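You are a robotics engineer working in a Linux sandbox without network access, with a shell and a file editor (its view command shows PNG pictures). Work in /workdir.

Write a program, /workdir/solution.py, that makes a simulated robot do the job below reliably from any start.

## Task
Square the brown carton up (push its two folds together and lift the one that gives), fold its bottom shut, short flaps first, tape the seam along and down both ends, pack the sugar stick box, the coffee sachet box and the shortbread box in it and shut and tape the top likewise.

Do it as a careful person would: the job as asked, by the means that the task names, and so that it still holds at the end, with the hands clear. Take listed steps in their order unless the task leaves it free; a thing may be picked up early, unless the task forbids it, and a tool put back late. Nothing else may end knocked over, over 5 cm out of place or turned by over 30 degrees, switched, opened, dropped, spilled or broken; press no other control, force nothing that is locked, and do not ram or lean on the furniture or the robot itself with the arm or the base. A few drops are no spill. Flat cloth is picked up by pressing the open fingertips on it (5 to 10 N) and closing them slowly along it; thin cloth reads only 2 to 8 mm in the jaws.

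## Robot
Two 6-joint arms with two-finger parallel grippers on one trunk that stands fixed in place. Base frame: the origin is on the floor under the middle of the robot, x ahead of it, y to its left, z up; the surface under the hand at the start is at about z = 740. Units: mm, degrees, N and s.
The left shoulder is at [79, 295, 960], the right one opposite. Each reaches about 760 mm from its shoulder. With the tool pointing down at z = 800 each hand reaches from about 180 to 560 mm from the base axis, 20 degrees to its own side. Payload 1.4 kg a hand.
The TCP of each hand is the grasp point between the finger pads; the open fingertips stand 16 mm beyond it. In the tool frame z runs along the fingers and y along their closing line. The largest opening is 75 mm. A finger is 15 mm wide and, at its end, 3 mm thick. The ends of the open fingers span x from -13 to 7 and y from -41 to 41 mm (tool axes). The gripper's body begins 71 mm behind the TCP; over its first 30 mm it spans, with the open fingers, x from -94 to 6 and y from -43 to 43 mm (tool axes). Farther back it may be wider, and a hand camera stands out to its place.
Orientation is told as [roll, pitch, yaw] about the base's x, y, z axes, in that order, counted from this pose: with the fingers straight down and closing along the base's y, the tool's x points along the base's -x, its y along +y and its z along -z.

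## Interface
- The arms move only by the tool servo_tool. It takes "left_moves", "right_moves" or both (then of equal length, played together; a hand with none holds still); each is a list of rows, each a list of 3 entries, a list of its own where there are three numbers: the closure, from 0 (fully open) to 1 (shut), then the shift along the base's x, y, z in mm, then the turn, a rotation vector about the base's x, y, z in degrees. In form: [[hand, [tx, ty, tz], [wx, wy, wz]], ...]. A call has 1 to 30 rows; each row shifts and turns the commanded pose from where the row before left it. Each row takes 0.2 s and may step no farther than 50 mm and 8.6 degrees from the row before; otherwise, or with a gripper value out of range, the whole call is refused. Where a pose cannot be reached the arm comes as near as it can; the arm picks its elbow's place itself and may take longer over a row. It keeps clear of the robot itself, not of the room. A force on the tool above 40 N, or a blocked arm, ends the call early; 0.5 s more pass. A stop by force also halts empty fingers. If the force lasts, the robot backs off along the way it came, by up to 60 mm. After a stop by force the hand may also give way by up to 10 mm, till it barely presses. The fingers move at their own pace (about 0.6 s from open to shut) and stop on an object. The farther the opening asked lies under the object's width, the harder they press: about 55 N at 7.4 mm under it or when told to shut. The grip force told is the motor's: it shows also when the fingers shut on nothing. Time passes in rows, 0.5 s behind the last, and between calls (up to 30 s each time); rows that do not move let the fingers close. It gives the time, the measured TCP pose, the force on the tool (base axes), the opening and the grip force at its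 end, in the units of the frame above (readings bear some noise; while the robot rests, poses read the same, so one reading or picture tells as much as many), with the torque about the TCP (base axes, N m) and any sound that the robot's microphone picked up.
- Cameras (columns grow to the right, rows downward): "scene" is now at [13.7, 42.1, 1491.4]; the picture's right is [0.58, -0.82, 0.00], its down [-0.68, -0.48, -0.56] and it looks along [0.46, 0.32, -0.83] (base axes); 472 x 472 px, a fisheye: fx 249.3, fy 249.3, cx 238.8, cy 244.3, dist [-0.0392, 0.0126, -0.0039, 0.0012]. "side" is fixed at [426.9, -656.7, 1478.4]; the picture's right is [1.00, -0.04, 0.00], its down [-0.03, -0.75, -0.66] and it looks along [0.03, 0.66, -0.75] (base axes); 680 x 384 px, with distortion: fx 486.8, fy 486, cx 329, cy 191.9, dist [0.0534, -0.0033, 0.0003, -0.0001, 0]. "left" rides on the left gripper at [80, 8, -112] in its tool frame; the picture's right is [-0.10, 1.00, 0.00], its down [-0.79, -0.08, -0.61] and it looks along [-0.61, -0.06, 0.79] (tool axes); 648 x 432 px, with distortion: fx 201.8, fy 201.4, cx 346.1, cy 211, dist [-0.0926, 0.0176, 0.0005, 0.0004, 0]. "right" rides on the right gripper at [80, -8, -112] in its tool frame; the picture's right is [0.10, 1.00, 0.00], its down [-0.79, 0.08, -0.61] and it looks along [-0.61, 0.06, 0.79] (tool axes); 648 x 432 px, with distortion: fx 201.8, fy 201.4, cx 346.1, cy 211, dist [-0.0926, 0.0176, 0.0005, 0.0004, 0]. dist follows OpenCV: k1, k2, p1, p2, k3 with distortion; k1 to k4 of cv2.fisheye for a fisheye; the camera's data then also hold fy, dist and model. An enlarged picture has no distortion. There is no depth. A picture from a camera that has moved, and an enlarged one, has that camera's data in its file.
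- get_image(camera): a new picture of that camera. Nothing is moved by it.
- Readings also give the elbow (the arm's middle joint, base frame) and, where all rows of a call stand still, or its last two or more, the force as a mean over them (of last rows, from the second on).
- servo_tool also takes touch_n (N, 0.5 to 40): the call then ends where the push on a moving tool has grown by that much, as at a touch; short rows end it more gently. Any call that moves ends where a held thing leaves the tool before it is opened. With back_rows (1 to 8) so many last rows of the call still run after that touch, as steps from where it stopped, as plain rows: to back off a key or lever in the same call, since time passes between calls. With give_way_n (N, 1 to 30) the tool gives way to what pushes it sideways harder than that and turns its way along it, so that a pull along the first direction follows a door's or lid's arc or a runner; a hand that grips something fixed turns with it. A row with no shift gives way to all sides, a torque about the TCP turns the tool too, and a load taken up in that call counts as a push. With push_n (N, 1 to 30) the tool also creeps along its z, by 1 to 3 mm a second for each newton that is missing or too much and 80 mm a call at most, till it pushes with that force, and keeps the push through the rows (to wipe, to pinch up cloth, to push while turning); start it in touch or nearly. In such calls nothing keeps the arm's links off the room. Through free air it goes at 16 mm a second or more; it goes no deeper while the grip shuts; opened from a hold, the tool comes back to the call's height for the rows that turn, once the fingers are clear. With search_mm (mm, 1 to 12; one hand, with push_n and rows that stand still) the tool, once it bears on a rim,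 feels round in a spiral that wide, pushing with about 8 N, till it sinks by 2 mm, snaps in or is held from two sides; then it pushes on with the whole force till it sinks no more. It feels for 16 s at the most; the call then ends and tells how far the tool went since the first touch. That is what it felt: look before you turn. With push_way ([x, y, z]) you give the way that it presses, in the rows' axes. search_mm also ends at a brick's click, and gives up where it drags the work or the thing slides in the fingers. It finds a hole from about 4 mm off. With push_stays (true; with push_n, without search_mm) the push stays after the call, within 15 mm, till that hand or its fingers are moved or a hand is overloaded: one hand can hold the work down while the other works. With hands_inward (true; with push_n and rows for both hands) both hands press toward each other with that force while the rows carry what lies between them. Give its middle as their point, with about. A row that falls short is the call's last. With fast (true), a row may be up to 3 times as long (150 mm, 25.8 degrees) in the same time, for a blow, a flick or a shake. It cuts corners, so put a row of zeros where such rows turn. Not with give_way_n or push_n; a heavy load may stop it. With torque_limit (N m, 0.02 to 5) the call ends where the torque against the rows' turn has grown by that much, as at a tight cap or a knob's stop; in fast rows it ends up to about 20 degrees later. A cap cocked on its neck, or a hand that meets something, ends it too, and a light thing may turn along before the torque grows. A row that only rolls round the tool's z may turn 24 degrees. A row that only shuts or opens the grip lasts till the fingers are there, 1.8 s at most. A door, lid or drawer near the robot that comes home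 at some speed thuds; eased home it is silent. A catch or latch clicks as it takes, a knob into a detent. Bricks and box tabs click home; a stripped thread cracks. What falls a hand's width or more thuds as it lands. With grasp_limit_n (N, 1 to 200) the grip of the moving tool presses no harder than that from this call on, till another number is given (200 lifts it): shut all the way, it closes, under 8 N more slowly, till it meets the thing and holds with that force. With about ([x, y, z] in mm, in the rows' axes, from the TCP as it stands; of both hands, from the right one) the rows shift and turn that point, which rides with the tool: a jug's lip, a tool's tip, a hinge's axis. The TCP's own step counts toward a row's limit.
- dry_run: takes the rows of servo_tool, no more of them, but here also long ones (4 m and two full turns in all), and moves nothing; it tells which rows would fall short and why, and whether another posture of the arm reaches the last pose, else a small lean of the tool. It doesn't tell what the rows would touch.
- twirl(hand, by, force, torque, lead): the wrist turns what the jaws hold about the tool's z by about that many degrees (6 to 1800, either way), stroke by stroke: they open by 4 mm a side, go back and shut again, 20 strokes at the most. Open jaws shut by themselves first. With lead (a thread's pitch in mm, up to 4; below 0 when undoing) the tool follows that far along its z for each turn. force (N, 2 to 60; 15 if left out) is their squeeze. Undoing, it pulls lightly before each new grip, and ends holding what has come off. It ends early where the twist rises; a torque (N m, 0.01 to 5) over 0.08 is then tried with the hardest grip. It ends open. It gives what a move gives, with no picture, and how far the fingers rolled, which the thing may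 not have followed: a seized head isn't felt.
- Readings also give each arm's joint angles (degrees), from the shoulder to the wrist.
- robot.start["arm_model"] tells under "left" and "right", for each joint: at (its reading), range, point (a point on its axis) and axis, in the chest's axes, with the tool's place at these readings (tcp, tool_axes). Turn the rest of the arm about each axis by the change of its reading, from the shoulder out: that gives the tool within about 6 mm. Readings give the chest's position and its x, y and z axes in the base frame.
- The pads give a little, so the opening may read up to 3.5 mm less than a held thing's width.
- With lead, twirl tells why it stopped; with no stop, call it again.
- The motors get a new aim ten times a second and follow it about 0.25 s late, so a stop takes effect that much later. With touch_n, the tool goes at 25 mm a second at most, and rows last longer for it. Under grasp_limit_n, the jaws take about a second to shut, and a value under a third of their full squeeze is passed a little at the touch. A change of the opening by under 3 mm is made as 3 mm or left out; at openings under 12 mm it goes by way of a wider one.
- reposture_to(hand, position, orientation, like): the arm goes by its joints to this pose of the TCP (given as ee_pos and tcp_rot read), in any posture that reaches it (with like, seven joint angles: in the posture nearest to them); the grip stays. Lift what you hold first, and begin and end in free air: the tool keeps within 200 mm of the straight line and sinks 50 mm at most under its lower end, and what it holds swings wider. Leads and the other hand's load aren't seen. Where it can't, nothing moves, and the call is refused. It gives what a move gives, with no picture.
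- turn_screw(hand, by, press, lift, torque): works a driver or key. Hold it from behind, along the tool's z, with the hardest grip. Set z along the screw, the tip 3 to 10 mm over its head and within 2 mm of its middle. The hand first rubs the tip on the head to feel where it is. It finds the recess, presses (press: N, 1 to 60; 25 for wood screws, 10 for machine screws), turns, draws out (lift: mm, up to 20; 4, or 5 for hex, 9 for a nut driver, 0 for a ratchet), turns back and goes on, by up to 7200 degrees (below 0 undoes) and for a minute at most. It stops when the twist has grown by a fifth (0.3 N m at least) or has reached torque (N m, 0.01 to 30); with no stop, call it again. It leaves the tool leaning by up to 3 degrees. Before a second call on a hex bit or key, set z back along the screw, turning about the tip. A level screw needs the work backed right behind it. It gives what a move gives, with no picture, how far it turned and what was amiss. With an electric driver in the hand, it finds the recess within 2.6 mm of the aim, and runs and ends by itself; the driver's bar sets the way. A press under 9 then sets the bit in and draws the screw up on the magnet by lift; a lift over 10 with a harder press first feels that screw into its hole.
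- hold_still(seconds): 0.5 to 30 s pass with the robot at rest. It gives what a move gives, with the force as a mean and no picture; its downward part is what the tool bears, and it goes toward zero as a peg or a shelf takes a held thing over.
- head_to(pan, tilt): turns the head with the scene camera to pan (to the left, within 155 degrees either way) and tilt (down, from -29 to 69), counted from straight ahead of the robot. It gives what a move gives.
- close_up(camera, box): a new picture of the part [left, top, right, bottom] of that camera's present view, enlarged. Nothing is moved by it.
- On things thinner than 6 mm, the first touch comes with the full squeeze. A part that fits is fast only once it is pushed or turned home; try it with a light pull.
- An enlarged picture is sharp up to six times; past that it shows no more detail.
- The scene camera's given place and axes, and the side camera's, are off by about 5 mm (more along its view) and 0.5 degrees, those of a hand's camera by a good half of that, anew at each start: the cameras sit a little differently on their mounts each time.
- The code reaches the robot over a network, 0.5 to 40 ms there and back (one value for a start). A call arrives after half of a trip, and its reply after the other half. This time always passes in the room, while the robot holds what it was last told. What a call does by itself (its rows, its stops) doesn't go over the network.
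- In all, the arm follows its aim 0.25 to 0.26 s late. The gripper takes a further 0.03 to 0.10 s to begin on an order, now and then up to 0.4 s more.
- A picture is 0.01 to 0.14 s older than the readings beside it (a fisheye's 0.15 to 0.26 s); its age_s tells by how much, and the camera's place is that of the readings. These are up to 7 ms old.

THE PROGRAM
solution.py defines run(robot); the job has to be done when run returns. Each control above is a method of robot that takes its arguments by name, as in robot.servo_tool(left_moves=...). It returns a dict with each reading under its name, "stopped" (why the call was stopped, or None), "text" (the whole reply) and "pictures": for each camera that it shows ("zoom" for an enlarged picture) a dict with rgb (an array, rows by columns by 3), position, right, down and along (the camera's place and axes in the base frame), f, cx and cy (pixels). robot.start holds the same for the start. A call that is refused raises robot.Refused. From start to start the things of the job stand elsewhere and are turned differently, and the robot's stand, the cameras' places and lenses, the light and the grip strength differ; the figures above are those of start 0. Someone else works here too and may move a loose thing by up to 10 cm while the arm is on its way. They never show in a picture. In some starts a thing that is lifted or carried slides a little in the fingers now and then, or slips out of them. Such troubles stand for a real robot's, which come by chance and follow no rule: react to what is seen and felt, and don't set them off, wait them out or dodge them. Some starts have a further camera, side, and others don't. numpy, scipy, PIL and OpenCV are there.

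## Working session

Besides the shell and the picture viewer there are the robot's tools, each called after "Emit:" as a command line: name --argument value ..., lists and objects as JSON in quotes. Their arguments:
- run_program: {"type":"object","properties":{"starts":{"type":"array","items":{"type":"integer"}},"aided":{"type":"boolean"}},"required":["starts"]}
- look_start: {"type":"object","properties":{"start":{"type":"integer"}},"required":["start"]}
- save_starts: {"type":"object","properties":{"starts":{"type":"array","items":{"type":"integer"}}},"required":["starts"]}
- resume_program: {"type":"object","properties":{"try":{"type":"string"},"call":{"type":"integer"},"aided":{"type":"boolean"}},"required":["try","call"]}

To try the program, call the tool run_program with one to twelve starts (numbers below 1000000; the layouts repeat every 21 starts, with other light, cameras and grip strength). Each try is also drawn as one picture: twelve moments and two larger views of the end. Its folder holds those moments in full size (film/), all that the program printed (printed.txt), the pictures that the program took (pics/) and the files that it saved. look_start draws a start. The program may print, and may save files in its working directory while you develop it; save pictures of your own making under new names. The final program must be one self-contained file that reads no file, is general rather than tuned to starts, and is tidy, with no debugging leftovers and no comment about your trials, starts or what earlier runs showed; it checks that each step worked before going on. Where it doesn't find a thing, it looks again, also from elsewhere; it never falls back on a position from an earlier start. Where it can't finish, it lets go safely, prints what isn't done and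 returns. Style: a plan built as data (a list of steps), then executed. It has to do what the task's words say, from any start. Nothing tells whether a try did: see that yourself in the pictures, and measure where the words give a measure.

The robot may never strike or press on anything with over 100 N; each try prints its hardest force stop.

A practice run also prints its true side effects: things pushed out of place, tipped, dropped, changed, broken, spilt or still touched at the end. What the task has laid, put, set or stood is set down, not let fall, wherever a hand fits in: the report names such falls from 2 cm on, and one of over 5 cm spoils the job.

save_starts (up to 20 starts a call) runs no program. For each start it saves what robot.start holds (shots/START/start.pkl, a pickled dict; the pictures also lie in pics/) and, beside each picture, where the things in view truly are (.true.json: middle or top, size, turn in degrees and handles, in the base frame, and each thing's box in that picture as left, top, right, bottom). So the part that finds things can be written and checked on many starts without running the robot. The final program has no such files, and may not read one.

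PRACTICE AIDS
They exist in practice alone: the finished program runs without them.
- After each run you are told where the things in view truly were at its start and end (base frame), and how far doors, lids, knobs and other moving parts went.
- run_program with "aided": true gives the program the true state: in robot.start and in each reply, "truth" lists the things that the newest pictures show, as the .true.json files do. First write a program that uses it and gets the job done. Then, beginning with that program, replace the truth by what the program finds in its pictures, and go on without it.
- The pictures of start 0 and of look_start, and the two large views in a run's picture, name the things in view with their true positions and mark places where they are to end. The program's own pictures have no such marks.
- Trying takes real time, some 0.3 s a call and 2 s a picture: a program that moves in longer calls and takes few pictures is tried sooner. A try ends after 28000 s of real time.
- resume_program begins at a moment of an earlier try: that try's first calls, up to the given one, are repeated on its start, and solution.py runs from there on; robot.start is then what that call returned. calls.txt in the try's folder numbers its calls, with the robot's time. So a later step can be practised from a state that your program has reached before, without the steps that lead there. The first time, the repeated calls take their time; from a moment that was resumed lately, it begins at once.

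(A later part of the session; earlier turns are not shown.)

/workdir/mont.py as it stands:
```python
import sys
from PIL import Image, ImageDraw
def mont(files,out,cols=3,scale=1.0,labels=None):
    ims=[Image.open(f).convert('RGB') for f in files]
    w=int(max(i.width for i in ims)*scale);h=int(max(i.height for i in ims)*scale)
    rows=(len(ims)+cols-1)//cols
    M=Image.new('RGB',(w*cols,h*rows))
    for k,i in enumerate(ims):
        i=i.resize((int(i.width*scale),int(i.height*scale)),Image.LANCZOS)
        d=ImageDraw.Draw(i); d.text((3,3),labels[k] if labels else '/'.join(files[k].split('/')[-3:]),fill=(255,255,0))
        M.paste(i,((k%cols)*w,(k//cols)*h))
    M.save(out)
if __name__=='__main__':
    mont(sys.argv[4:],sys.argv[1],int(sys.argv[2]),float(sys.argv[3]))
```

View /workdir/v/a.png

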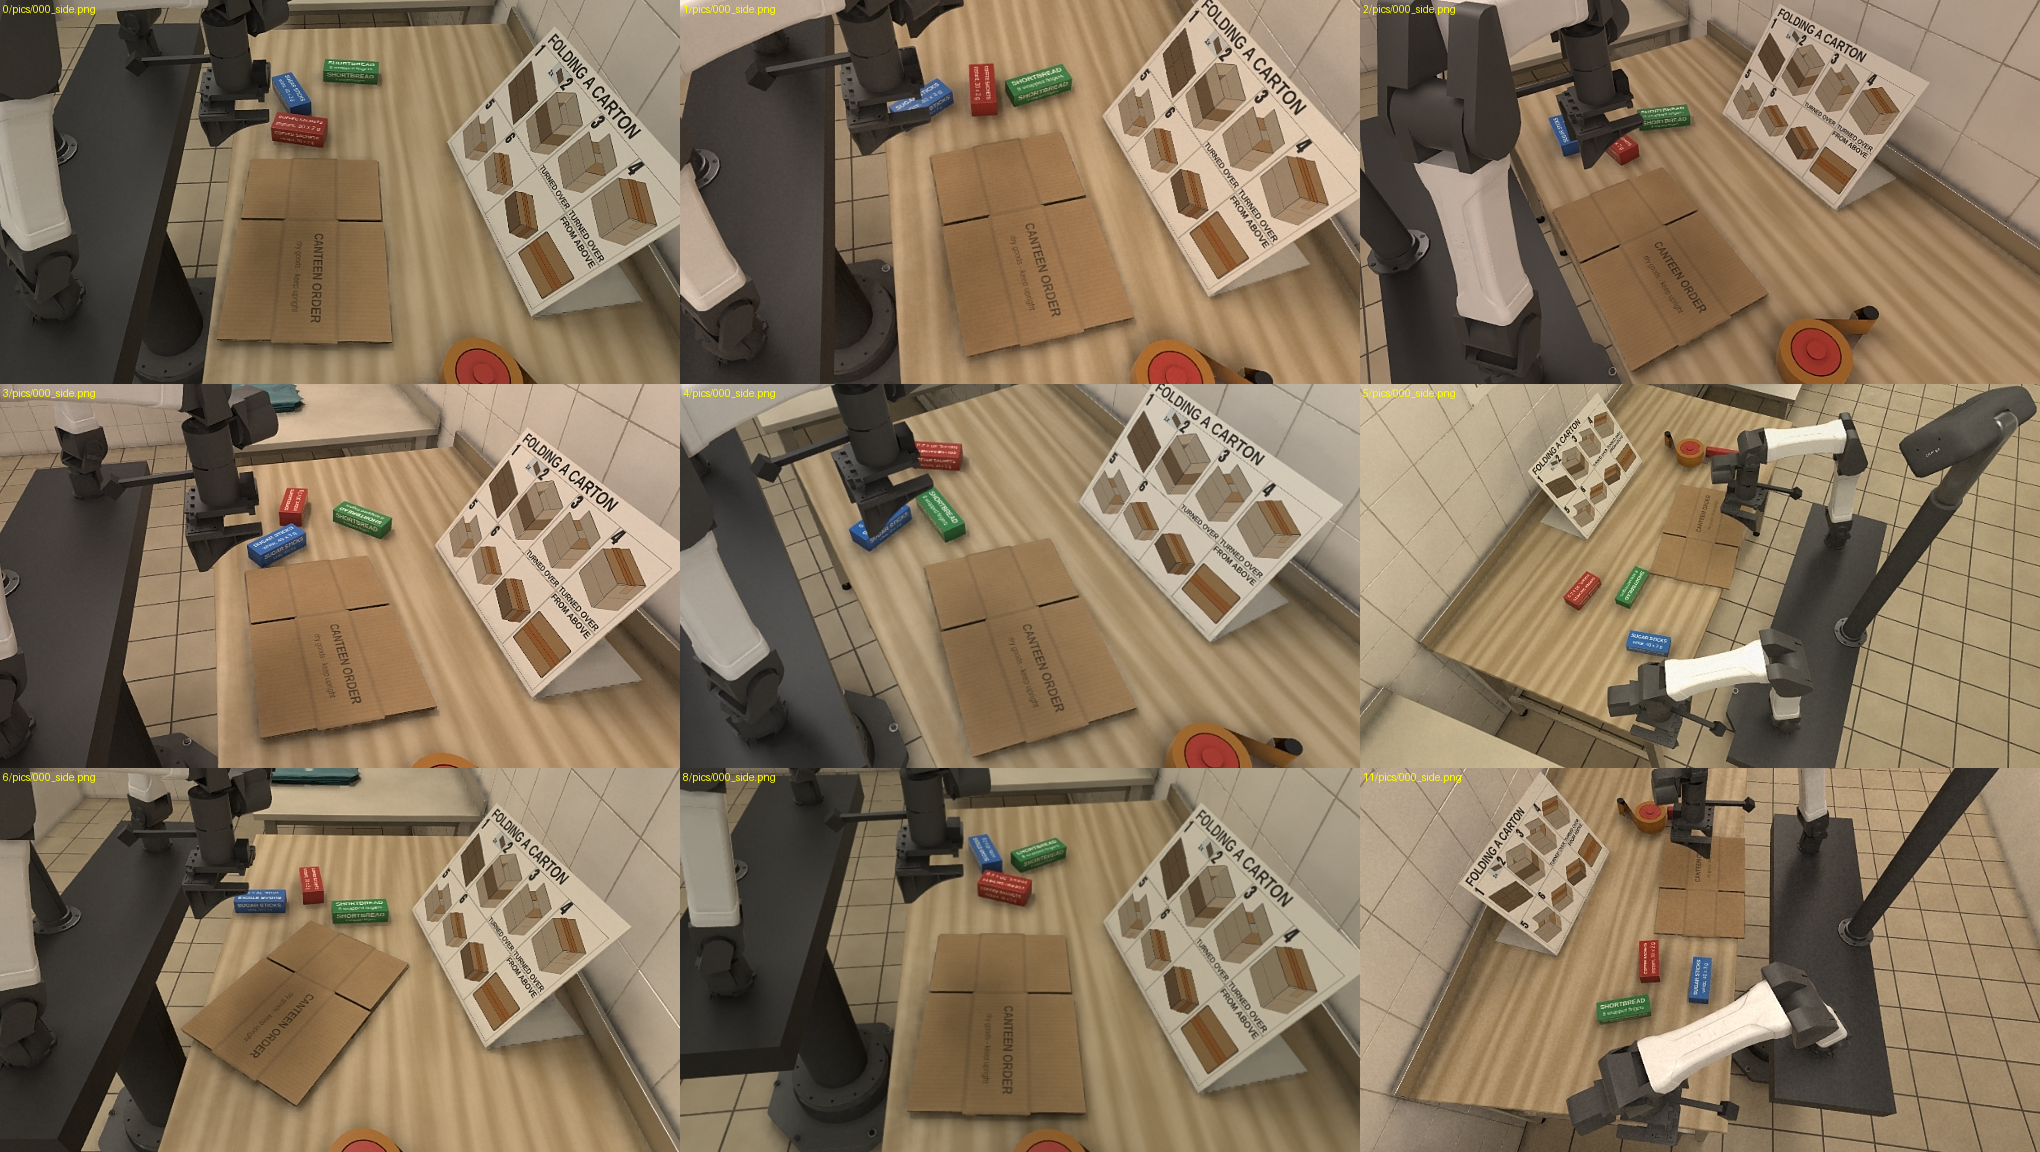

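View /workdir/v/b.png

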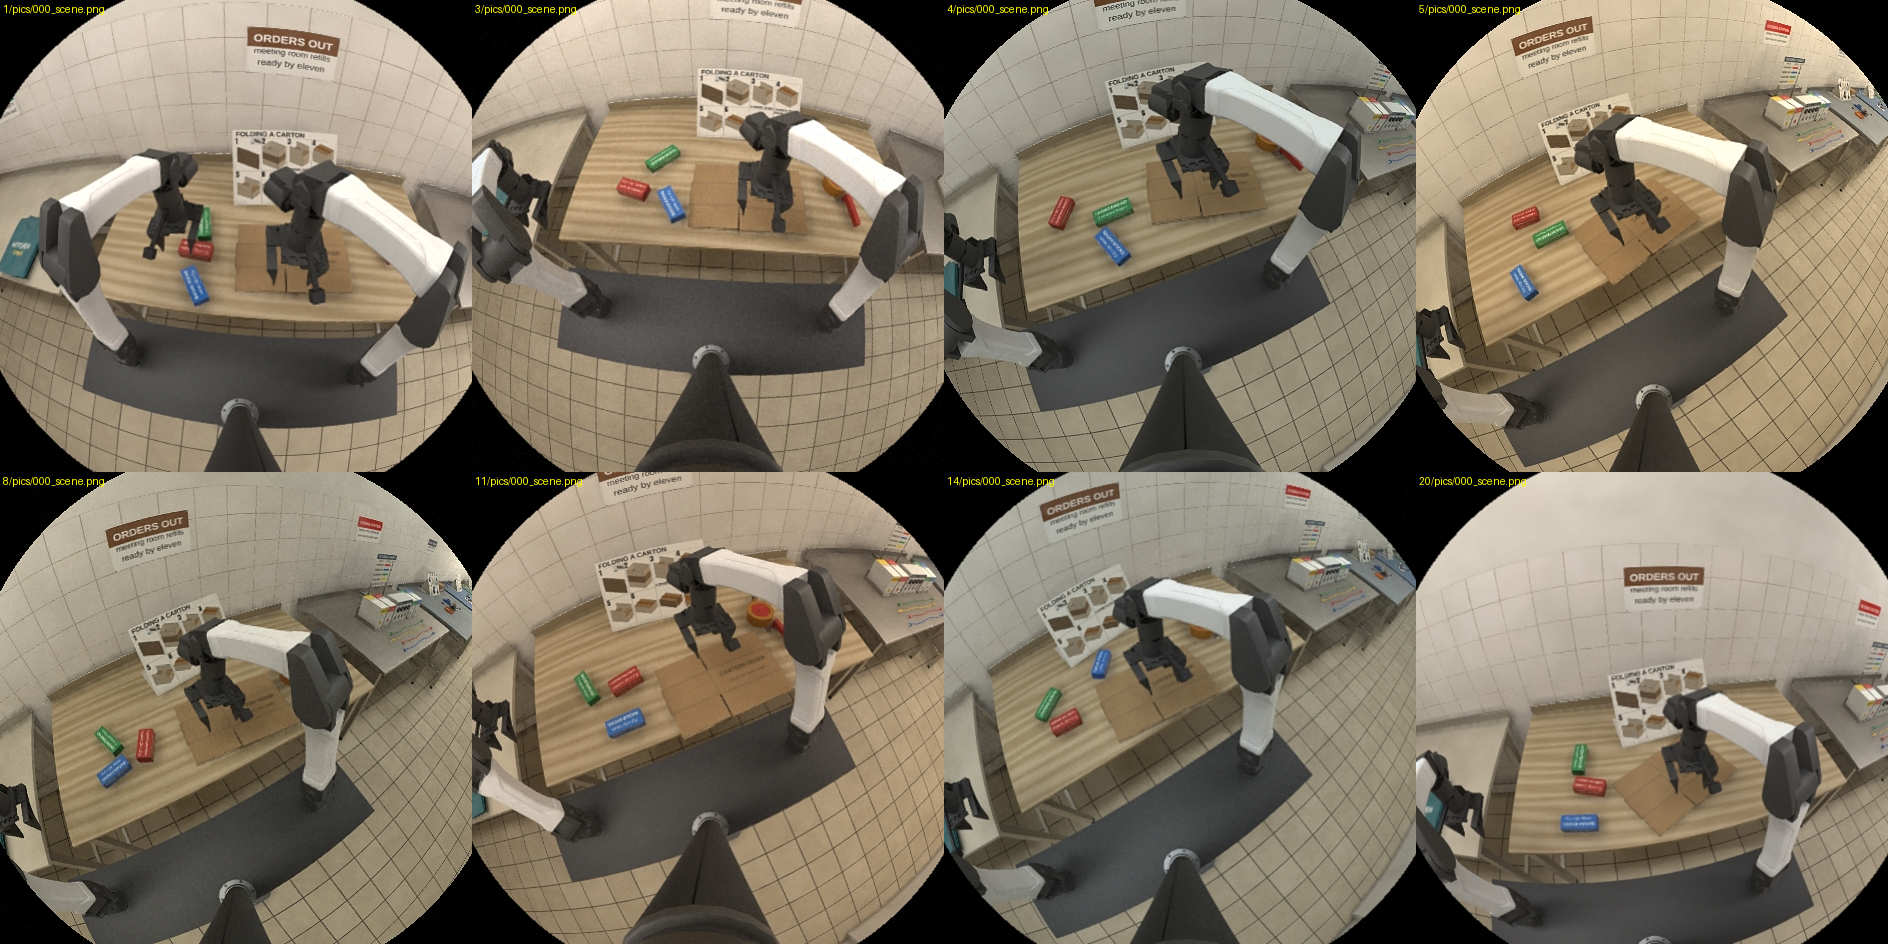

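```bash
cd /workdir; cat > solution.py <<'E'
import numpy as np, json, pickle, time
def run(robot):
    print([a for a in dir(robot) if not a.startswith('_')])
    print(robot.start.keys())
    r=robot.reposture_to(hand='right',position=[200,-560,1000],orientation=[0,0,-60])
    print(r['text'])
    r=robot.reposture_to(hand='left',position=[200,560,1000],orientation=[0,0,60])
    print(r['text'])
    r=robot.head_to(pan=-10,tilt=50)
    print(r['text'], list(r['pictures']))
    r=robot.get_image(camera='scene')
    print(json.dumps(r.get('truth'),indent=0).replace('\n',''))
    robot.close_up(camera='scene',box=[180,110,320,230])
    robot.close_up(camera='scene',box=[280,170,420,310])
    robot.close_up(camera='side',box=[420,30,680,330])
    robot.close_up(camera='side',box=[480,40,600,140])
    robot.get_image(camera='right')
    r=robot.servo_tool(right_moves=[[0,[30,10,0],[0,0,6]]]*6)
    print(r['text'], list(r['pictures']))
    r=robot.dry_run(right_moves=[[0,[300,10,0],[0,0,6]],[0,[300,10,0],[0,0,6]]])
    print(r)
    r=robot.get_image(camera='right')
    print(json.dumps(r.get('truth'),indent=0).replace('\n',''))
E
```

```text
(no output)
```

Emit:
run_program --starts '[0]' --aided true

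```text
start 0: the program ran to its end; ended at 7 s after 12 calls; force stops 0; side effects: none; picture: runs/003_start0/film.png
truly, at the start (base frame, mm): brown carton middle [418.0, -45.0, 742.0], turned -94.0 degrees; sugar stick box middle [376.0, 278.0, 758.0], turned -68.0 degrees; brown carton inside top [373.0, -42.0, 828.0], turned -94.0 degrees; coffee sachet box middle [395.0, 153.0, 760.0], turned -14.0 degrees; shortbread box middle [524.0, 367.0, 757.0], turned -8.0 degrees; brown carton left bottom flap middle [330.0, -4.0, 749.0], turned to 0.0 degrees (shut 90.0, open 0.0); brown carton front bottom flap middle [324.0, -39.0, 742.0], turned to 0.0 degrees (shut 90.0, open 0.0); brown carton left wall middle [420.0, -10.0, 749.0], turned to 2.0 degrees (shut 90.0, open 0.0); brown carton back bottom flap middle [313.0, -208.0, 752.0], turned to 0.0 degrees (shut 90.0, open 0.0); brown carton right bottom flap middle [315.0, -244.0, 745.0], turned to -0.0 degrees (shut 90.0, open 0.0); brown carton back wall middle [407.0, -214.0, 752.0], turned to 178.0 degrees (shut 90.0, open 0.0); brown carton left top flap middle [510.0, -15.0, 749.0], turned to 0.0 degrees (shut 90.0, open 0.0); brown carton right wall middle [405.0, -249.0, 745.0], turned to 2.0 degrees (shut 90.0, open 0.0); brown carton front top flap middle [511.0, -51.0, 742.0], turned to 0.0 degrees (shut 90.0, open 0.0); brown carton back top flap middle [500.0, -220.0, 752.0], turned to 0.0 degrees (shut 90.0, open 0.0); brown carton right top flap middle [494.0, -255.0, 745.0], turned to -0.0 degrees (shut 90.0, open 0.0)
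truly, at the end (base frame, mm): brown carton middle [418.0, -45.0, 742.0], turned -94.0 degrees; sugar stick box middle [376.0, 278.0, 758.0], turned -68.0 degrees; brown carton inside top [373.0, -42.0, 828.0], turned -94.0 degrees; coffee sachet box middle [395.0, 153.0, 760.0], turned -14.0 degrees; shortbread box middle [524.0, 367.0, 757.0], turned -8.0 degrees; brown carton right bottom flap middle [315.0, -244.0, 745.0], turned to -0.0 degrees (shut 90.0, open 0.0); brown carton right wall middle [405.0, -249.0, 745.0], turned to 2.0 degrees (shut 90.0, open 0.0); red tape gun middle [614.0, -422.0, 769.0], turned 4.0 degrees; brown carton right top flap middle [494.0, -255.0, 745.0], turned to -0.0 degrees (shut 90.0, open 0.0); brown carton back wall middle [407.0, -214.0, 752.0], turned to 178.0 degrees (shut 90.0, open 0.0); brown carton back bottom flap middle [313.0, -208.0, 752.0], turned to 0.0 degrees (shut 90.0, open 0.0); brown carton back top flap middle [500.0, -220.0, 752.0], turned to 0.0 degrees (shut 90.0, open 0.0)
truly, parts that move: brown carton left bottom flap turns from 90 (shut) to 0 (open) degrees: 0 at the start, 0 to 0 on the way, 0 at the end; brown carton front bottom flap turns from 90 (shut) to 0 (open) degrees: 0 at the start, 0 to 0 on the way, 0 at the end; brown carton left wall turns from 90 (shut) to 0 (open) degrees: 2 at the start, 2 to 2 on the way, 2 at the end; brown carton back bottom flap turns from 90 (shut) to 0 (open) degrees: 0 at the start, 0 to 0 on the way, 0 at the end; brown carton right bottom flap turns from 90 (shut) to 0 (open) degrees: -0 at the start, -0 to -0 on the way, -0 at the end; brown carton back wall turns from 90 (shut) to 0 (open) degrees: 178 at the start, 178 to 178 on the way, 178 at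 the end; brown carton left top flap turns from 90 (shut) to 0 (open) degrees: 0 at the start, 0 to 0 on the way, 0 at the end; brown carton right wall turns from 90 (shut) to 0 (open) degrees: 2 at the start, 2 to 2 on the way, 2 at the end
'shut_open': [90.0, 0.0]}, {'name': 'brown carton back bottom flap', 'centre': [313.0, -208.0, 752.0], 'handles': [[276.0, -245.0, 752.0]], 'moves': 'turns', 'axis': [-0.06, -1.0, 0.0], 'pivot': [356.0, -211.0, 752.0], 'now': 0.0, 'shut_open': [90.0, 0.0]}, {'name': 'brown carton back top flap', 'centre': [500.0, -220.0, 752.0], 'handles': [[535.0, -222.0, 752.0]], 'moves': 'turns', 'axis': [0.06, 1.0, 0.0], 'pivot': [457.0, -217.0, 752.0], 'now': 0.0, 'shut_open': [90.0, 0.0]}], 'pictures': {}}
[{"name": "brown carton","centre": [418.0,-45.0,742.0],"size": [240.0,101.0,4.0],"yaw": -94.0,"tilt": 0,"foot_top_z": [740.0,743.0]},{"name": "sugar stick box","centre": [376.0,278.0,758.0],"size": [125.0,52.0,36.0],"yaw": -68.0,"tilt": 0,"foot_top_z": [740.0,776.0]},{"name": "brown carton inside","top": [373.0,-42.0,828.0],"size": [228.0,158.0],"yaw": -94.0},{"name": "coffee sachet box","centre": [395.0,153.0,760.0],"size": [115.0,54.0,40.0],"yaw": -14.0,"tilt": 0,"foot_top_z": [740.0,780.0]},{"name": "shortbread box","centre": [524.0,367.0,757.0],"size": [135.0,50.0,34.0],"yaw": -8.0,"tilt": 0,"foot_top_z": [740.0,774.0]},{"name": "brown carton right bottom flap","centre": [315.0,-244.0,745.0],"handles": [[282.0,-214.0,744.0]],"moves": "turns","axis": [0.06,1.0,-0.03],"pivot": [358.0,-246.0,745.0],"now": -0.0,"shut_open": [90.0,0.0]},{"name": "brown carton right wall","centre": [405.0,-249.0,745.0],"moves": "turns","axis": [-1.0,0.06,0.0],"pivot": [410.0,-164.0,743.0],"now": 2.0,"shut_open": [90.0,0.0]},{"name": "red tape gun","centre": [614.0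,-422.0,769.0],"size": [307.0,125.0,58.0],"yaw": 4.0,"tilt": 0,"foot_top_z": [740.0,798.0],"handles": [[522.0,-445.0,769.0]]},{"name": "brown carton right top flap","centre": [494.0,-255.0,745.0],"handles": [[529.0,-257.0,745.0]],"moves": "turns","axis": [-0.06,-1.0,0.03],"pivot": [451.0,-252.0,745.0],"now": -0.0,"shut_open": [90.0,0.0]},{"name": "brown carton back wall","centre": [407.0,-214.0,752.0],"moves": "turns","axis": [-1.0,0.06,0.0],"pivot": [399.0,-334.0,750.0],"now": 178.0,"shut_open": [90.0,0.0]},{"name": "brown carton back bottom flap","centre": [313.0,-208.0,752.0],"handles": [[276.0,-245.0,752.0]],"moves": "turns","axis": [-0.06,-1.0,0.0],"pivot": [356.0,-211.0,752.0],"now": 0.0,"shut_open": [90.0,0.0]},{"name": "brown carton back top flap","centre": [500.0,-220.0,752.0],"handles": [[535.0,-222.0,752.0]],"moves": "turns","axis": [0.06,1.0,0.0],"pivot": [457.0,-217.0,752.0],"now": 0.0,"shut_open": [90.0,0.0]}]
```

```bash
cd /workdir; ls -R runs/003_start0 | head -60; cut -c1-900 runs/003_start0/printed.txt; cat runs/003_start0/calls.txt
```

```text
runs/003_start0:
calls.txt
film
film.png
pics
printed.txt
solution.py

runs/003_start0/film:
00_0s.png
01_0s.png
02_5s.png
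03_5s.png
04_5s.png
05_5s.png
06_5s.png
07_5s.png
08_5s.png
09_5s.png
10_7s.png
11_7s.png

runs/003_start0/pics:
000_left.json
000_left.png
000_right.json
000_right.png
000_scene.json
000_scene.png
000_side.json
000_side.png
005_scene.json
005_scene.png
006_zoom.json
006_zoom.png
007_zoom.json
007_zoom.png
008_zoom.json
008_zoom.png
009_zoom.json
009_zoom.png
010_right.json
010_right.png
013_right.json
013_right.png
['Refused', 'start']
dict_keys(['stopped', 'text', 'time_s', 'left_ee_pos', 'left_tcp_rot', 'left_wrist_force', 'left_moment', 'left_grip_width', 'left_finger_force', 'left_joint angles', 'left_elbow', 'right_ee_pos', 'right_tcp_rot', 'right_wrist_force', 'right_moment', 'right_grip_width', 'right_finger_force', 'right_joint angles', 'right_elbow', 'chest position', 'chest axes', 'head pan, tilt', 'truth', 'pictures', 'arm_model'])
time_s: 2.0
left_ee_pos: [326.9, 223.7, 1009.4]
left_tcp_rot: [-0.3, -0.5, 0.1]
left_wrist_force: [1.0, -0.6, 0.4]
left_moment: [-0.02, 0.0, -0.02]
left_grip_width: 75.0
left_finger_force: 0.1
left_joint angles: [13.7, 10.3, 0.0, 86.5, 82.6, 89.9, 13.8]
left_elbow: [125.1, 284.0, 1220.1]
right_ee_pos: [198.8, -562.2, 997.2]
right_tcp_rot: [-0.8, 0.0, -60.0]
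right_wrist_force: [-1.6, 3.3, -2.6]
right_moment: [-0.12, 0.05, -0.06]
right_grip_width: 75.0
right_finger_force: 0.1
right_joint angles: [-61.4, 15.2, 0.0, 83.4, 81.3, 90.8, -1.4]
right_elbow: [103.2, -378.1, 1214.9]
chest position: [-0.1, -0.0, 959.8]
chest axes: [[1.0, -0.0002, 0.0], [0.0002, 1.0, 0.0], [0.0, 0.0, 1.0]]
head pan, tilt: [35.2, 56.0]
time_s: 3.5
left_ee_pos: [200.5, 562.5, 999.9]
left_tcp_rot: [0.6, -0.4, 60.1]
left_wrist_force: [-1.2, -3.6, -3.0]
left_moment: [0.09, -0.02, 0.07]
left_grip_width: 75.0
left_finger_force: 0.1
left_joint angles: [-61.3, 15.2, 0.0, 82.8, 81.6, 90.6, -1.3]
left_elbow: [102.9, 378.0, 1215.0]
right_ee_pos: [200.0, -561.3, 998.2]
right_tcp_rot: [-0.3, 0.0, -60.0]
right_wrist_force: [0.6, -0.2, -1.2]
right_moment: [-0.05, 0.03, -0.05]
right_grip_width: 75.0
right_finger_force: 0.0
right_joint angles: [-61.5, 15.2, 0.0, 83.2, 81.6, 90.3, -1.4]
right_elbow: [103.2, -378.1, 1214.9]
chest position: [0.0, -0.0, 959.8]
chest axes: [[1.0, 0.0002, 0.0], [-0.0002, 1.0, 0.0], [0.0, 0.0, 1.0]]
head pan, tilt: [35.2, 56.0]
time_s: 5.1
left_ee_pos: [200.6, 562.3, 999.7]
left_tcp_rot: [0.6, -0.4, 60.1]
left_wrist_force: [0.4, 0.9, 0.4]
left_moment: [0.03, 0.0, -0.01]
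left_grip_width: 75.0
left_finger_force: 0.0
left_joint angles: [-61.4, 15.1, 0.0, 82.9, 81.6, 90.6, -1.3]
left_elbow: [102.9, 378.0, 1215.0]
right_ee_pos: [199.9, -561.4, 998.2]
right_tcp_rot: [-0.3, 0.0, -60.1]
right_wrist_force: [-0.1, 0.6, -0.8]
right_moment: [-0.04, 0.02, -0.02]
right_grip_width: 75.0
right_finger_force: 0.1
right_joint angles: [-61.5, 15.2, 0.0, 83.2, 81.6, 90.3, -1.4]
right_elbow: [103.2, -378.1, 1214.9]
chest position: [0.0, -0.0, 959.8]
chest axes: [[1.0, 0.0, 0.0], [0.0, 1.0, 0.0], [0.0, 0.0, 1.0]]
head pan, tilt: [-9.9, 50.1] []
[{"name": "brown carton","centre": [418.0,-45.0,742.0],"size": [240.0,101.0,4.0],"yaw": -94.0,"tilt": 0,"foot_top_z": [740.0,743.0]},{"name": "sugar stick box","centre": [376.0,278.0,758.0],"size": [125.0,52.0,36.0],"yaw": -68.0,"tilt": 0,"foot_top_z": [740.0,776.0]},{"name": "brown carton inside","top": [373.0,-42.0,828.0],"size": [228.0,158.0],"yaw": -94.0},{"name": "coffee sachet box","centre": [395.0,153.0,760.0],"size": [115.0,54.0,40.0],"yaw": -14.0,"tilt": 0,"foot_top_z": [740.0,780.0]},{"name": "shortbread box","centre": [524.0,367.0,757.0],"size": [135.0,50.0,34.0],"yaw": -8.0,"tilt": 0,"foot_top_z": [740.0,774.0]},{"name": "brown carton right bottom flap","centre": [315.0,-244.0,745.0],"handles": [[282.0,-214.0,744.0]],"moves": "turns","axis": [0.06,1.0,-0.03],"pivot": [358.0,-246.0,745.0],"now": -0.0,"shut_open": [90.0,0.0]},{"name": "brown carton back bottom flap","centre": [
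time_s: 6.7
left_ee_pos: [200.5, 562.3, 999.6]
left_tcp_rot: [0.6, -0.4, 60.1]
left_wrist_force: [1.1, 0.2, 0.8]
left_moment: [0.05, 0.04, 0.01]
left_grip_width: 75.0
left_finger_force: 0.0
left_joint angles: [-61.4, 15.1, 0.0, 82.9, 81.6, 90.6, -1.3]
left_elbow: [102.9, 378.0, 1215.0]
right_ee_pos: [341.3, -513.0, 1001.6]
right_tcp_rot: [0.2, -0.5, -32.0]
right_wrist_force: [-6.9, 5.3, -5.0]
right_moment: [-0.04, -0.06, -0.05]
right_grip_width: 75.0
right_finger_force: 0.0
right_joint angles: [-36.7, 29.0, 0.0, 63.0, 87.6, 89.8, -4.6]
right_elbow: [179.1, -387.7, 1191.2]
right hand out of reach, approached as far as the arm can: row 5 (row 5: joint 4 at its end (1 is at the shoulder); short by 10.0 mm and 2.0 degrees)
right joints allow a turn about the tool's z of: [130.0, -110.0]
chest position: [0.0, -0.0, 959.8]
chest axes: [[1.0, 0.0001, 0.0], [-0.0001, 1.0, 0.0], [0.0, 0.0, 1.0]]
head pan, tilt: [-9.9, 50.1] []
{'stopped': None, 'text': 'right hand would fall short: row 1, 2 (row 1: joint 4 at its end (1 is at the shoulder); short by 290.0 mm and 6.0 degrees; no clear posture reaches the last pose from here)', 'right hand would fall short': 'row 1, 2 (row 1: joint 4 at its end (1 is at the shoulder); short by 290.0 mm and 6.0 degrees; no clear posture reaches the last pose from here)', 'truth': [{'name': 'brown carton', 'centre': [418.0, -45.0, 742.0], 'size': [240.0, 101.0, 4.0], 'yaw': -94.0, 'tilt': 0, 'foot_top_z': [740.0, 743.0]}, {'name': 'sugar stick box', 'centre': [376.0, 278.0, 758.0], 'size': [125.0, 52.0, 36.0], 'yaw': -68.0, 'tilt': 0, 'foot_top_z': [740.0, 776.0]}, {'name': 'brown carton inside', 'top': [373.0, -42.0, 828.0], 'size': [228.0, 158.0], 'yaw': -94.0}, {'name': 'coffee sachet box', 'centre': [395.0, 153.0, 760.0], 'size': [115.0, 54.0, 40.0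], 'yaw': -14.0, 'tilt': 0, '
[{"name": "brown carton","centre": [418.0,-45.0,742.0],"size": [240.0,101.0,4.0],"yaw": -94.0,"tilt": 0,"foot_top_z": [740.0,743.0]},{"name": "sugar stick box","centre": [376.0,278.0,758.0],"size": [125.0,52.0,36.0],"yaw": -68.0,"tilt": 0,"foot_top_z": [740.0,776.0]},{"name": "brown carton inside","top": [373.0,-42.0,828.0],"size": [228.0,158.0],"yaw": -94.0},{"name": "coffee sachet box","centre": [395.0,153.0,760.0],"size": [115.0,54.0,40.0],"yaw": -14.0,"tilt": 0,"foot_top_z": [740.0,780.0]},{"name": "shortbread box","centre": [524.0,367.0,757.0],"size": [135.0,50.0,34.0],"yaw": -8.0,"tilt": 0,"foot_top_z": [740.0,774.0]},{"name": "brown carton right bottom flap","centre": [315.0,-244.0,745.0],"handles": [[282.0,-214.0,744.0]],"moves": "turns","axis": [0.06,1.0,-0.03],"pivot": [358.0,-246.0,745.0],"now": -0.0,"shut_open": [90.0,0.0]},{"name": "brown carton right wall","centre": [405.0,
1 2.0 s reposture_to
2 3.5 s reposture_to
3 5.1 s head_to
4 5.1 s get_image
5 5.1 s close_up
6 5.1 s close_up
7 5.2 s close_up
8 5.2 s close_up
9 5.2 s get_image
10 6.7 s servo_tool
11 6.7 s dry_run
12 6.8 s get_image
```

View /workdir/runs/003_start0/film.png

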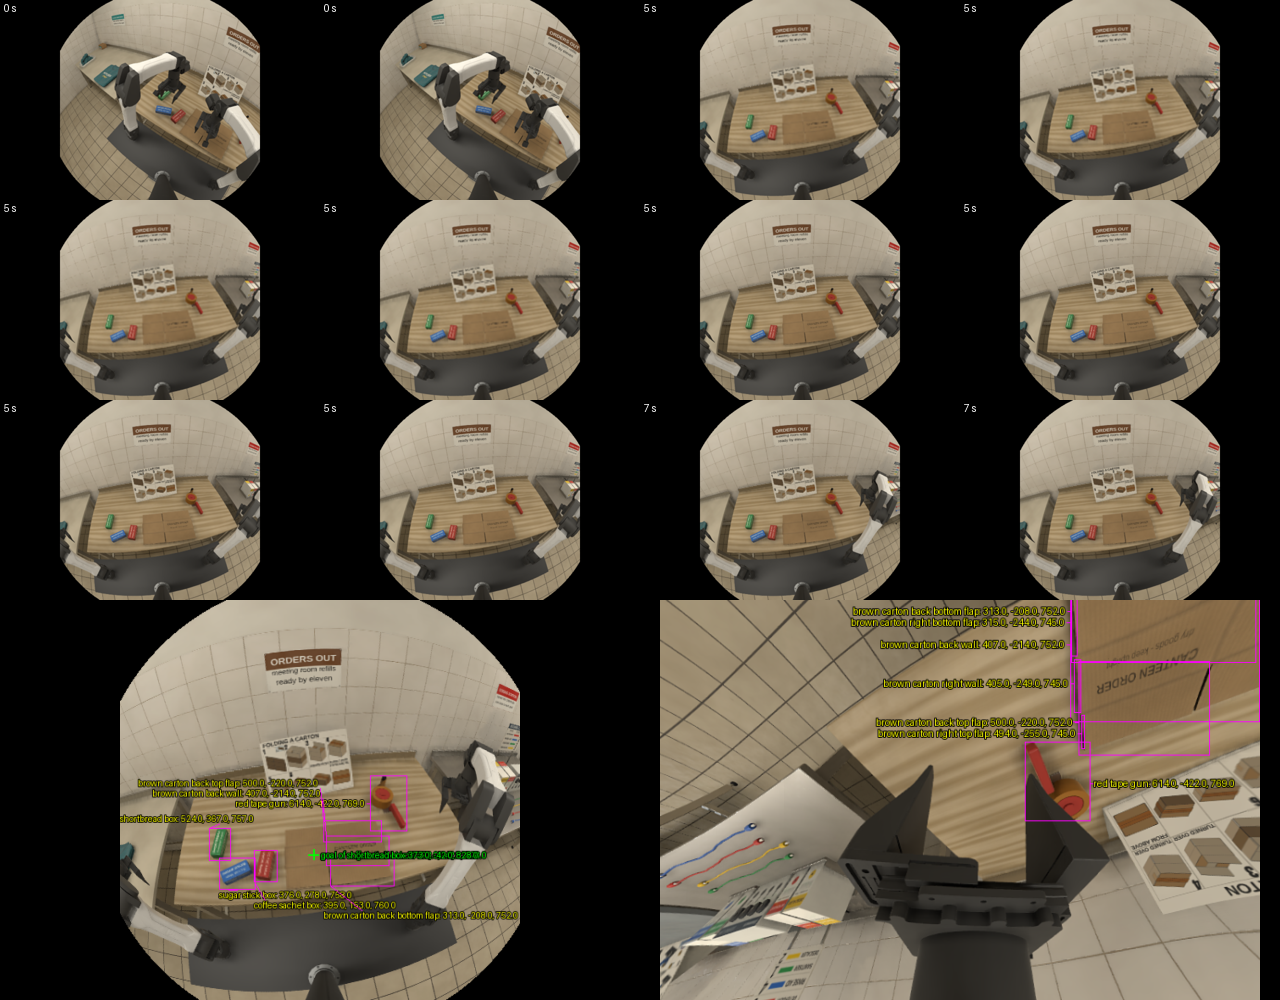

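```bash
cd /workdir; python3 mont.py v/a.png 2 1 runs/003_start0/pics/00{6,7,8,9}_zoom.png; cat runs/003_start0/pics/00{6,7,8}_zoom.json; python3 -c "
from PIL import Image
for i in '6789': print(Image.open(f'/workdir/runs/003_start0/pics/00{i}_zoom.png').size)"
```

```text
{"position": [32.0, -13.6, 1499.3], "right": [-0.1721, -0.9851, 0.0], "down": [-0.7553, 0.132, -0.6419], "along": [0.6323, -0.1105, -0.7668], "f": 719.9, "cx": 195.4, "cy": 485.1, "age_s": 0.253}{"position": [32.0, -13.6, 1499.3], "right": [-0.1721, -0.9851, 0.0], "down": [-0.7553, 0.132, -0.6419], "along": [0.6323, -0.1105, -0.7668], "f": 597.3, "cx": -99.8, "cy": 250.4, "age_s": 0.24}{"position": [426.9, -656.7, 1478.4], "right": [0.999, -0.0441, 0.0], "down": [-0.0333, -0.7533, -0.6568], "along": [0.029, 0.6561, -0.7541], "f": 627.7, "cx": 236.5, "cy": 207.5, "age_s": 0.076}(472, 472)
(472, 472)
(680, 385)
(680, 385)
```

View /workdir/v/a.png

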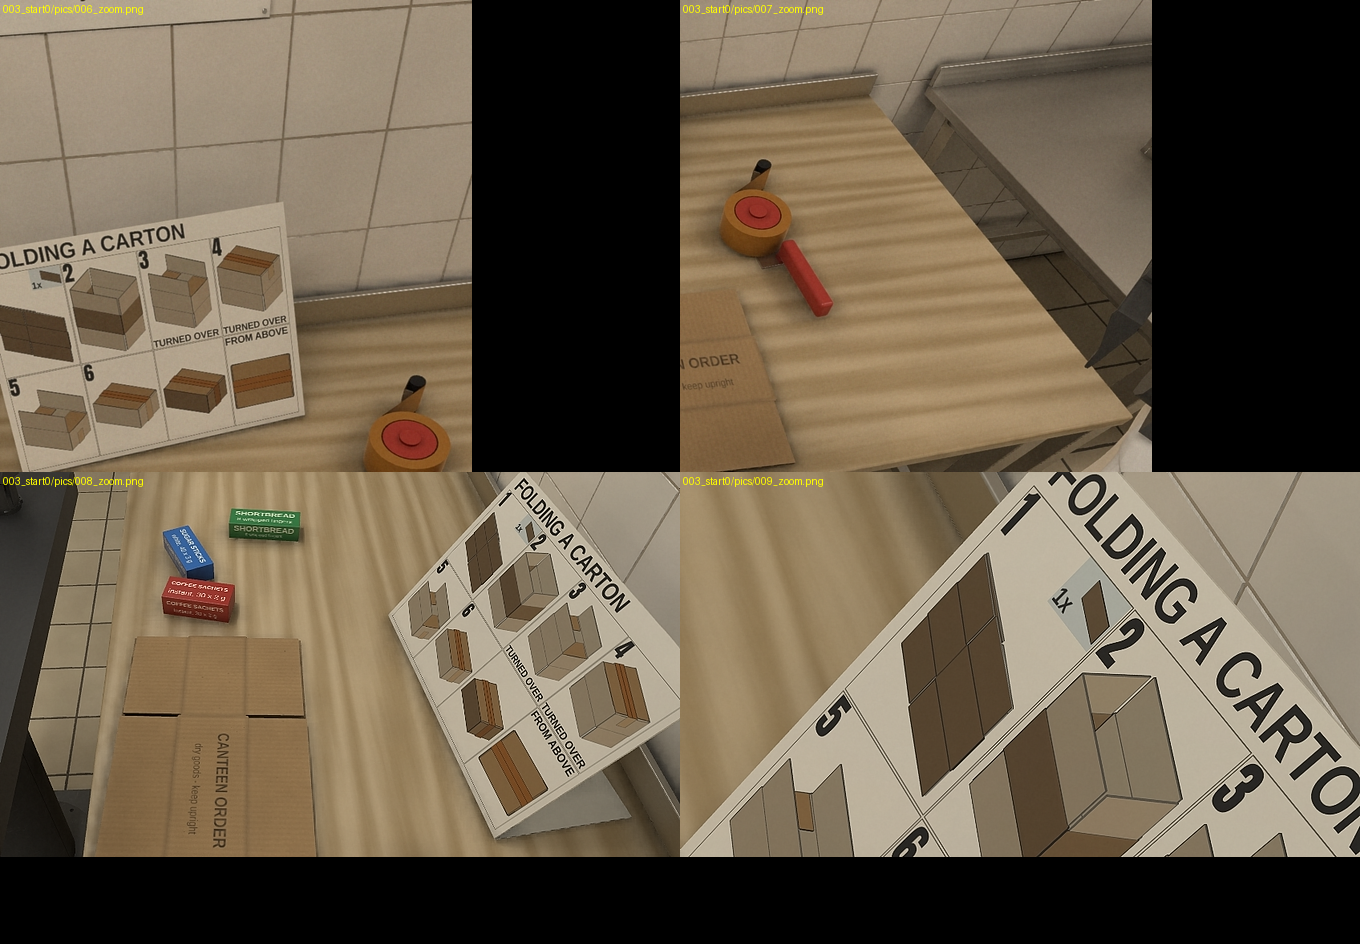

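```bash
cd /workdir; cat > lib0.py <<'E'
import numpy as np, json, pickle, time, cv2
from scipy.spatial.transform import Rotation as Rot
def project(p, P):
    P=np.atleast_2d(np.asarray(P,float))-p['position']
    x,y,z=P@p['right'],P@p['down'],P@p['along']
    d=p.get('dist')
    if p.get('model')=='fisheye':
        r=np.hypot(x,y); th=np.arctan2(r,z); t2=th*th
        s=th*(1+d[0]*t2+d[1]*t2**2+d[2]*t2**3+d[3]*t2**4)/np.maximum(r,1e-9)
        u,v=x*s,y*s
    else:
        u,v=x/z,y/z
        if d is not None:
            r2=u*u+v*v; k=1+d[0]*r2+d[1]*r2**2+d[4]*r2**3
            u,v=u*k+2*d[2]*u*v+d[3]*(r2+2*u*u), v*k+d[2]*(r2+2*v*v)+2*d[3]*u*v
    return np.c_[p['cx']+p['f']*u,p['cy']+p.get('fy',p['f'])*v]
def zoom_at(robot,cam,pic,P,half):
    u,v=project(pic,P)[0]
    h,w=pic['rgb'].shape[:2]
    hx=half*w/h
    return robot.close_up(camera=cam,box=[int(max(0,u-hx)),int(max(0,v-half)),int(min(w,u+hx)),int(min(h,v+half))])
E
cat > solution.py <<'E'
import sys; sys.path.insert(0,'/workdir')
from lib0 import *
def run(robot):
    r=robot.reposture_to(hand='right',position=[200,-560,1000],orientation=[0,0,-60])
    r=robot.reposture_to(hand='left',position=[200,560,1000],orientation=[0,0,60])
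    r=robot.head_to(pan=-35,tilt=45)
    r=robot.get_image(camera='scene')
    g=[t for t in r['truth'] if 'gun' in t['name']][0]
    print(g)
    c=np.array(g['centre']); a=np.radians(g['yaw']); d=np.array([np.cos(a),np.sin(a),0]); n=np.array([-d[1],d[0],0])
    zoom_at(robot,'scene',r['pictures']['scene'],c,45)
    zoom_at(robot,'scene',r['pictures']['scene'],c+d*90,22)
    r=robot.get_image(camera='side')
    try:
        zoom_at(robot,'side',r['pictures']['side'],c,50)
        zoom_at(robot,'side',r['pictures']['side'],c+d*90,30)
    except Exception as e: print(e)
    for off,yaw,pitch in [(-n*130+d*0,40,-40),(n*130+d*20,-40,-40),(-d*30,0,-30)]:
        try:
            p=c+off+[0,0,110]
            r=robot.reposture_to(hand='right',position=[float(x) for x in p],orientation=[0,pitch,yaw])
            r=robot.get_image(camera='right')
            zoom_at(robot,'right',r['pictures']['right'],c+d*90,70)
        except Exception as e: print(e)
E
```

```text
(no output)
```

Emit:
run_program --starts '[2,5]' --aided true

```text
start 2: the program ran to its end; ended at 10 s after 18 calls; force stops 0; side effects: none; picture: runs/004_start2/film.png
truly, at the start (base frame, mm): brown carton middle [339.0, -45.0, 742.0], turned -90.0 degrees; sugar stick box middle [318.0, 294.0, 758.0], turned 85.0 degrees; brown carton inside top [294.0, -45.0, 828.0], turned -90.0 degrees; coffee sachet box middle [410.0, 192.0, 760.0], turned -80.0 degrees; shortbread box middle [564.0, 231.0, 757.0], turned -20.0 degrees; brown carton left bottom flap middle [249.0, -9.0, 749.0], turned to 0.0 degrees (shut 90.0, open 0.0); brown carton front bottom flap middle [245.0, -44.0, 742.0], turned to 0.0 degrees (shut 90.0, open 0.0); brown carton left wall middle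 [339.0, -10.0, 749.0], turned to 2.0 degrees (shut 90.0, open 0.0); brown carton back bottom flap middle [244.0, -214.0, 752.0], turned to 0.0 degrees (shut 90.0, open 0.0); brown carton back wall middle [338.0, -215.0, 752.0], turned to 178.0 degrees (shut 90.0, open 0.0); brown carton left top flap middle [429.0, -10.0, 749.0], turned to 0.0 degrees (shut 90.0, open 0.0); brown carton front top flap middle [433.0, -45.0, 742.0], turned to 0.0 degrees (shut 90.0, open 0.0); brown carton right bottom flap middle [248.0, -249.0, 745.0], turned to -0.0 degrees (shut 90.0, open 0.0); brown carton right wall middle [338.0, -250.0, 745.0], turned to 2.0 degrees (shut 90.0, open 0.0); brown carton back top flap middle [432.0, -215.0, 752.0], turned to 0.0 degrees (shut 90.0, open 0.0); brown carton right top flap middle [428.0, -250.0, 745.0], turned to -0.0 degrees (shut 90.0, open 0.0)
truly, at the end (base frame, mm): brown carton middle [339.0, -45.0, 742.0], turned -90.0 degrees; sugar stick box middle [318.0, 294.0, 758.0], turned 85.0 degrees; brown carton inside top [294.0, -45.0, 828.0], turned -90.0 degrees; coffee sachet box middle [410.0, 192.0, 760.0], turned -80.0 degrees; shortbread box middle [564.0, 231.0, 757.0], turned -20.0 degrees; red tape gun middle [427.0, -492.0, 769.0], turned 31.0 degrees; brown carton right top flap middle [428.0, -250.0, 745.0], turned to -0.0 degrees (shut 90.0, open 0.0); brown carton right wall middle [338.0, -250.0, 745.0], turned to 2.0 degrees (shut 90.0, open 0.0); brown carton back top flap middle [432.0, -215.0, 752.0], turned to 0.0 degrees (shut 90.0, open 0.0); brown carton back wall middle [338.0, -215.0, 752.0], turned to 178.0 degrees (shut 90.0, open 0.0); brown carton back bottom flap middle [244.0, -214.0, 752.0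], turned to 0.0 degrees (shut 90.0, open 0.0)
truly, parts that move: brown carton left bottom flap turns from 90 (shut) to 0 (open) degrees: 0 at the start, 0 to 0 on the way, 0 at the end; brown carton front bottom flap turns from 90 (shut) to 0 (open) degrees: 0 at the start, 0 to 0 on the way, 0 at the end; brown carton left wall turns from 90 (shut) to 0 (open) degrees: 2 at the start, 2 to 2 on the way, 2 at the end; brown carton back bottom flap turns from 90 (shut) to 0 (open) degrees: 0 at the start, 0 to 0 on the way, 0 at the end; brown carton back wall turns from 90 (shut) to 0 (open) degrees: 178 at the start, 178 to 178 on the way, 178 at the end; brown carton left top flap turns from 90 (shut) to 0 (open) degrees: 0 at the start, 0 to 0 on the way, 0 at the end; brown carton front top flap turns from 90 (shut) to 0 (open) degrees: 0 at the start, 0 to 0 on the way, 0 at the end; brown carton right bottom flap turns from 90 (shut) to 0 (open) degrees: -0 at the start, -0 to -0 on the way, -0 at the end
{'name': 'red tape gun', 'centre': [427.0, -492.0, 769.0], 'size': [307.0, 125.0, 58.0], 'yaw': 31.0, 'tilt': 0, 'foot_top_z': [740.0, 798.0], 'handles': [[357.0, -556.0, 769.0]]}

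start 5: the program crashed; ended at 4 s after 4 calls; force stops 0; side effects: none; picture: runs/004_start5/film.png
truly, at the start (base frame, mm): brown carton middle [473.0, -170.0, 742.0], turned -81.0 degrees; sugar stick box middle [483.0, 202.0, 758.0], turned -169.0 degrees; brown carton inside top [429.0, -177.0, 828.0], turned -81.0 degrees; coffee sachet box middle [754.0, 114.0, 760.0], turned 80.0 degrees; shortbread box middle [615.0, 42.0, 757.0], turned 88.0 degrees; brown carton left bottom flap middle [379.0, -149.0, 749.0], turned to 0.0 degrees (shut 90.0, open 0.0); brown carton front bottom flap middle [381.0, -184.0, 742.0], turned to 0.0 degrees (shut 90.0, open 0.0); brown carton left wall middle [468.0, -136.0, 749.0], turned to 2.0 degrees (shut 90.0, open 0.0); brown carton back bottom flap middle [406.0, -352.0, 752.0], turned to 0.0 degrees (shut 90.0, open 0.0); brown carton back wall middle [499.0, -338.0, 752.0], turned to 178.0 degrees (shut 90.0, open 0.0); brown carton left top flap middle [557.0, -122.0, 749.0], turned to 0.0 degrees (shut 90.0, open 0.0); brown carton front top flap middle [566.0, -157.0, 742.0], turned to 0.0 degrees (shut 90.0, open 0.0); brown carton back top flap middle [591.0, -325.0, 752.0], turned to 0.0 degrees (shut 90.0, open 0.0)
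truly, at the end (base frame, mm): brown carton middle [473.0, -170.0, 742.0], turned -81.0 degrees; sugar stick box middle [483.0, 202.0, 758.0], turned -169.0 degrees; brown carton inside top [429.0, -177.0, 828.0], turned -81.0 degrees; coffee sachet box middle [754.0, 114.0, 760.0], turned 80.0 degrees; shortbread box middle [615.0, 42.0, 757.0], turned 88.0 degrees; brown carton right bottom flap middle [415.0, -386.0, 745.0], turned to -0.0 degrees (shut 90.0, open 0.0); brown carton back bottom flap middle [406.0, -352.0, 752.0], turned to 0.0 degrees (shut 90.0, open 0.0); brown carton back wall middle [499.0, -338.0, 752.0], turned to 178.0 degrees (shut 90.0, open 0.0)
truly, parts that move: brown carton left bottom flap turns from 90 (shut) to 0 (open) degrees: 0 at the start, 0 to 0 on the way, 0 at the end; brown carton front bottom flap turns from 90 (shut) to 0 (open) degrees: 0 at the start, 0 to 0 on the way, 0 at the end; brown carton left wall turns from 90 (shut) to 0 (open) degrees: 2 at the start, 2 to 2 on the way, 2 at the end; brown carton back bottom flap turns from 90 (shut) to 0 (open) degrees: 0 at the start, 0 to 0 on the way, 0 at the end; brown carton back wall turns from 90 (shut) to 0 (open) degrees: 178 at the start, 178 to 178 on the way, 178 at the end; brown carton left top flap turns from 90 (shut) to 0 (open) degrees: 0 at the start, 0 to 0 on the way, 0 at the end; brown carton front top flap turns from 90 (shut) to 0 (open) degrees: 0 at the start, 0 to 0 on the way, 0 at the end; brown carton back top flap turns from 90 (shut) to 0 (open) degrees: 0 at the start, 0 to 0 on the way, 0 at the end
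Traceback (most recent call last):
  File "solution.py", line 8, in run
    g=[t for t in r['truth'] if 'gun' in t['name']][0]
      ~~~~~~~~~~~~~~~~~~~~~~~~~~~~~~~~~~~~~~~~~~~~~^^^
IndexError: list index out of range
```

```bash
cd /workdir; ls runs/004_start2/pics/*zoom.png; python3 mont.py v/a.png 3 1 runs/004_start2/pics/*_zoom.png runs/004_start2/pics/01*_right.png
```

```text
runs/004_start2/pics/006_zoom.png
runs/004_start2/pics/007_zoom.png
runs/004_start2/pics/009_zoom.png
runs/004_start2/pics/010_zoom.png
runs/004_start2/pics/013_zoom.png
runs/004_start2/pics/016_zoom.png
runs/004_start2/pics/019_zoom.png
```

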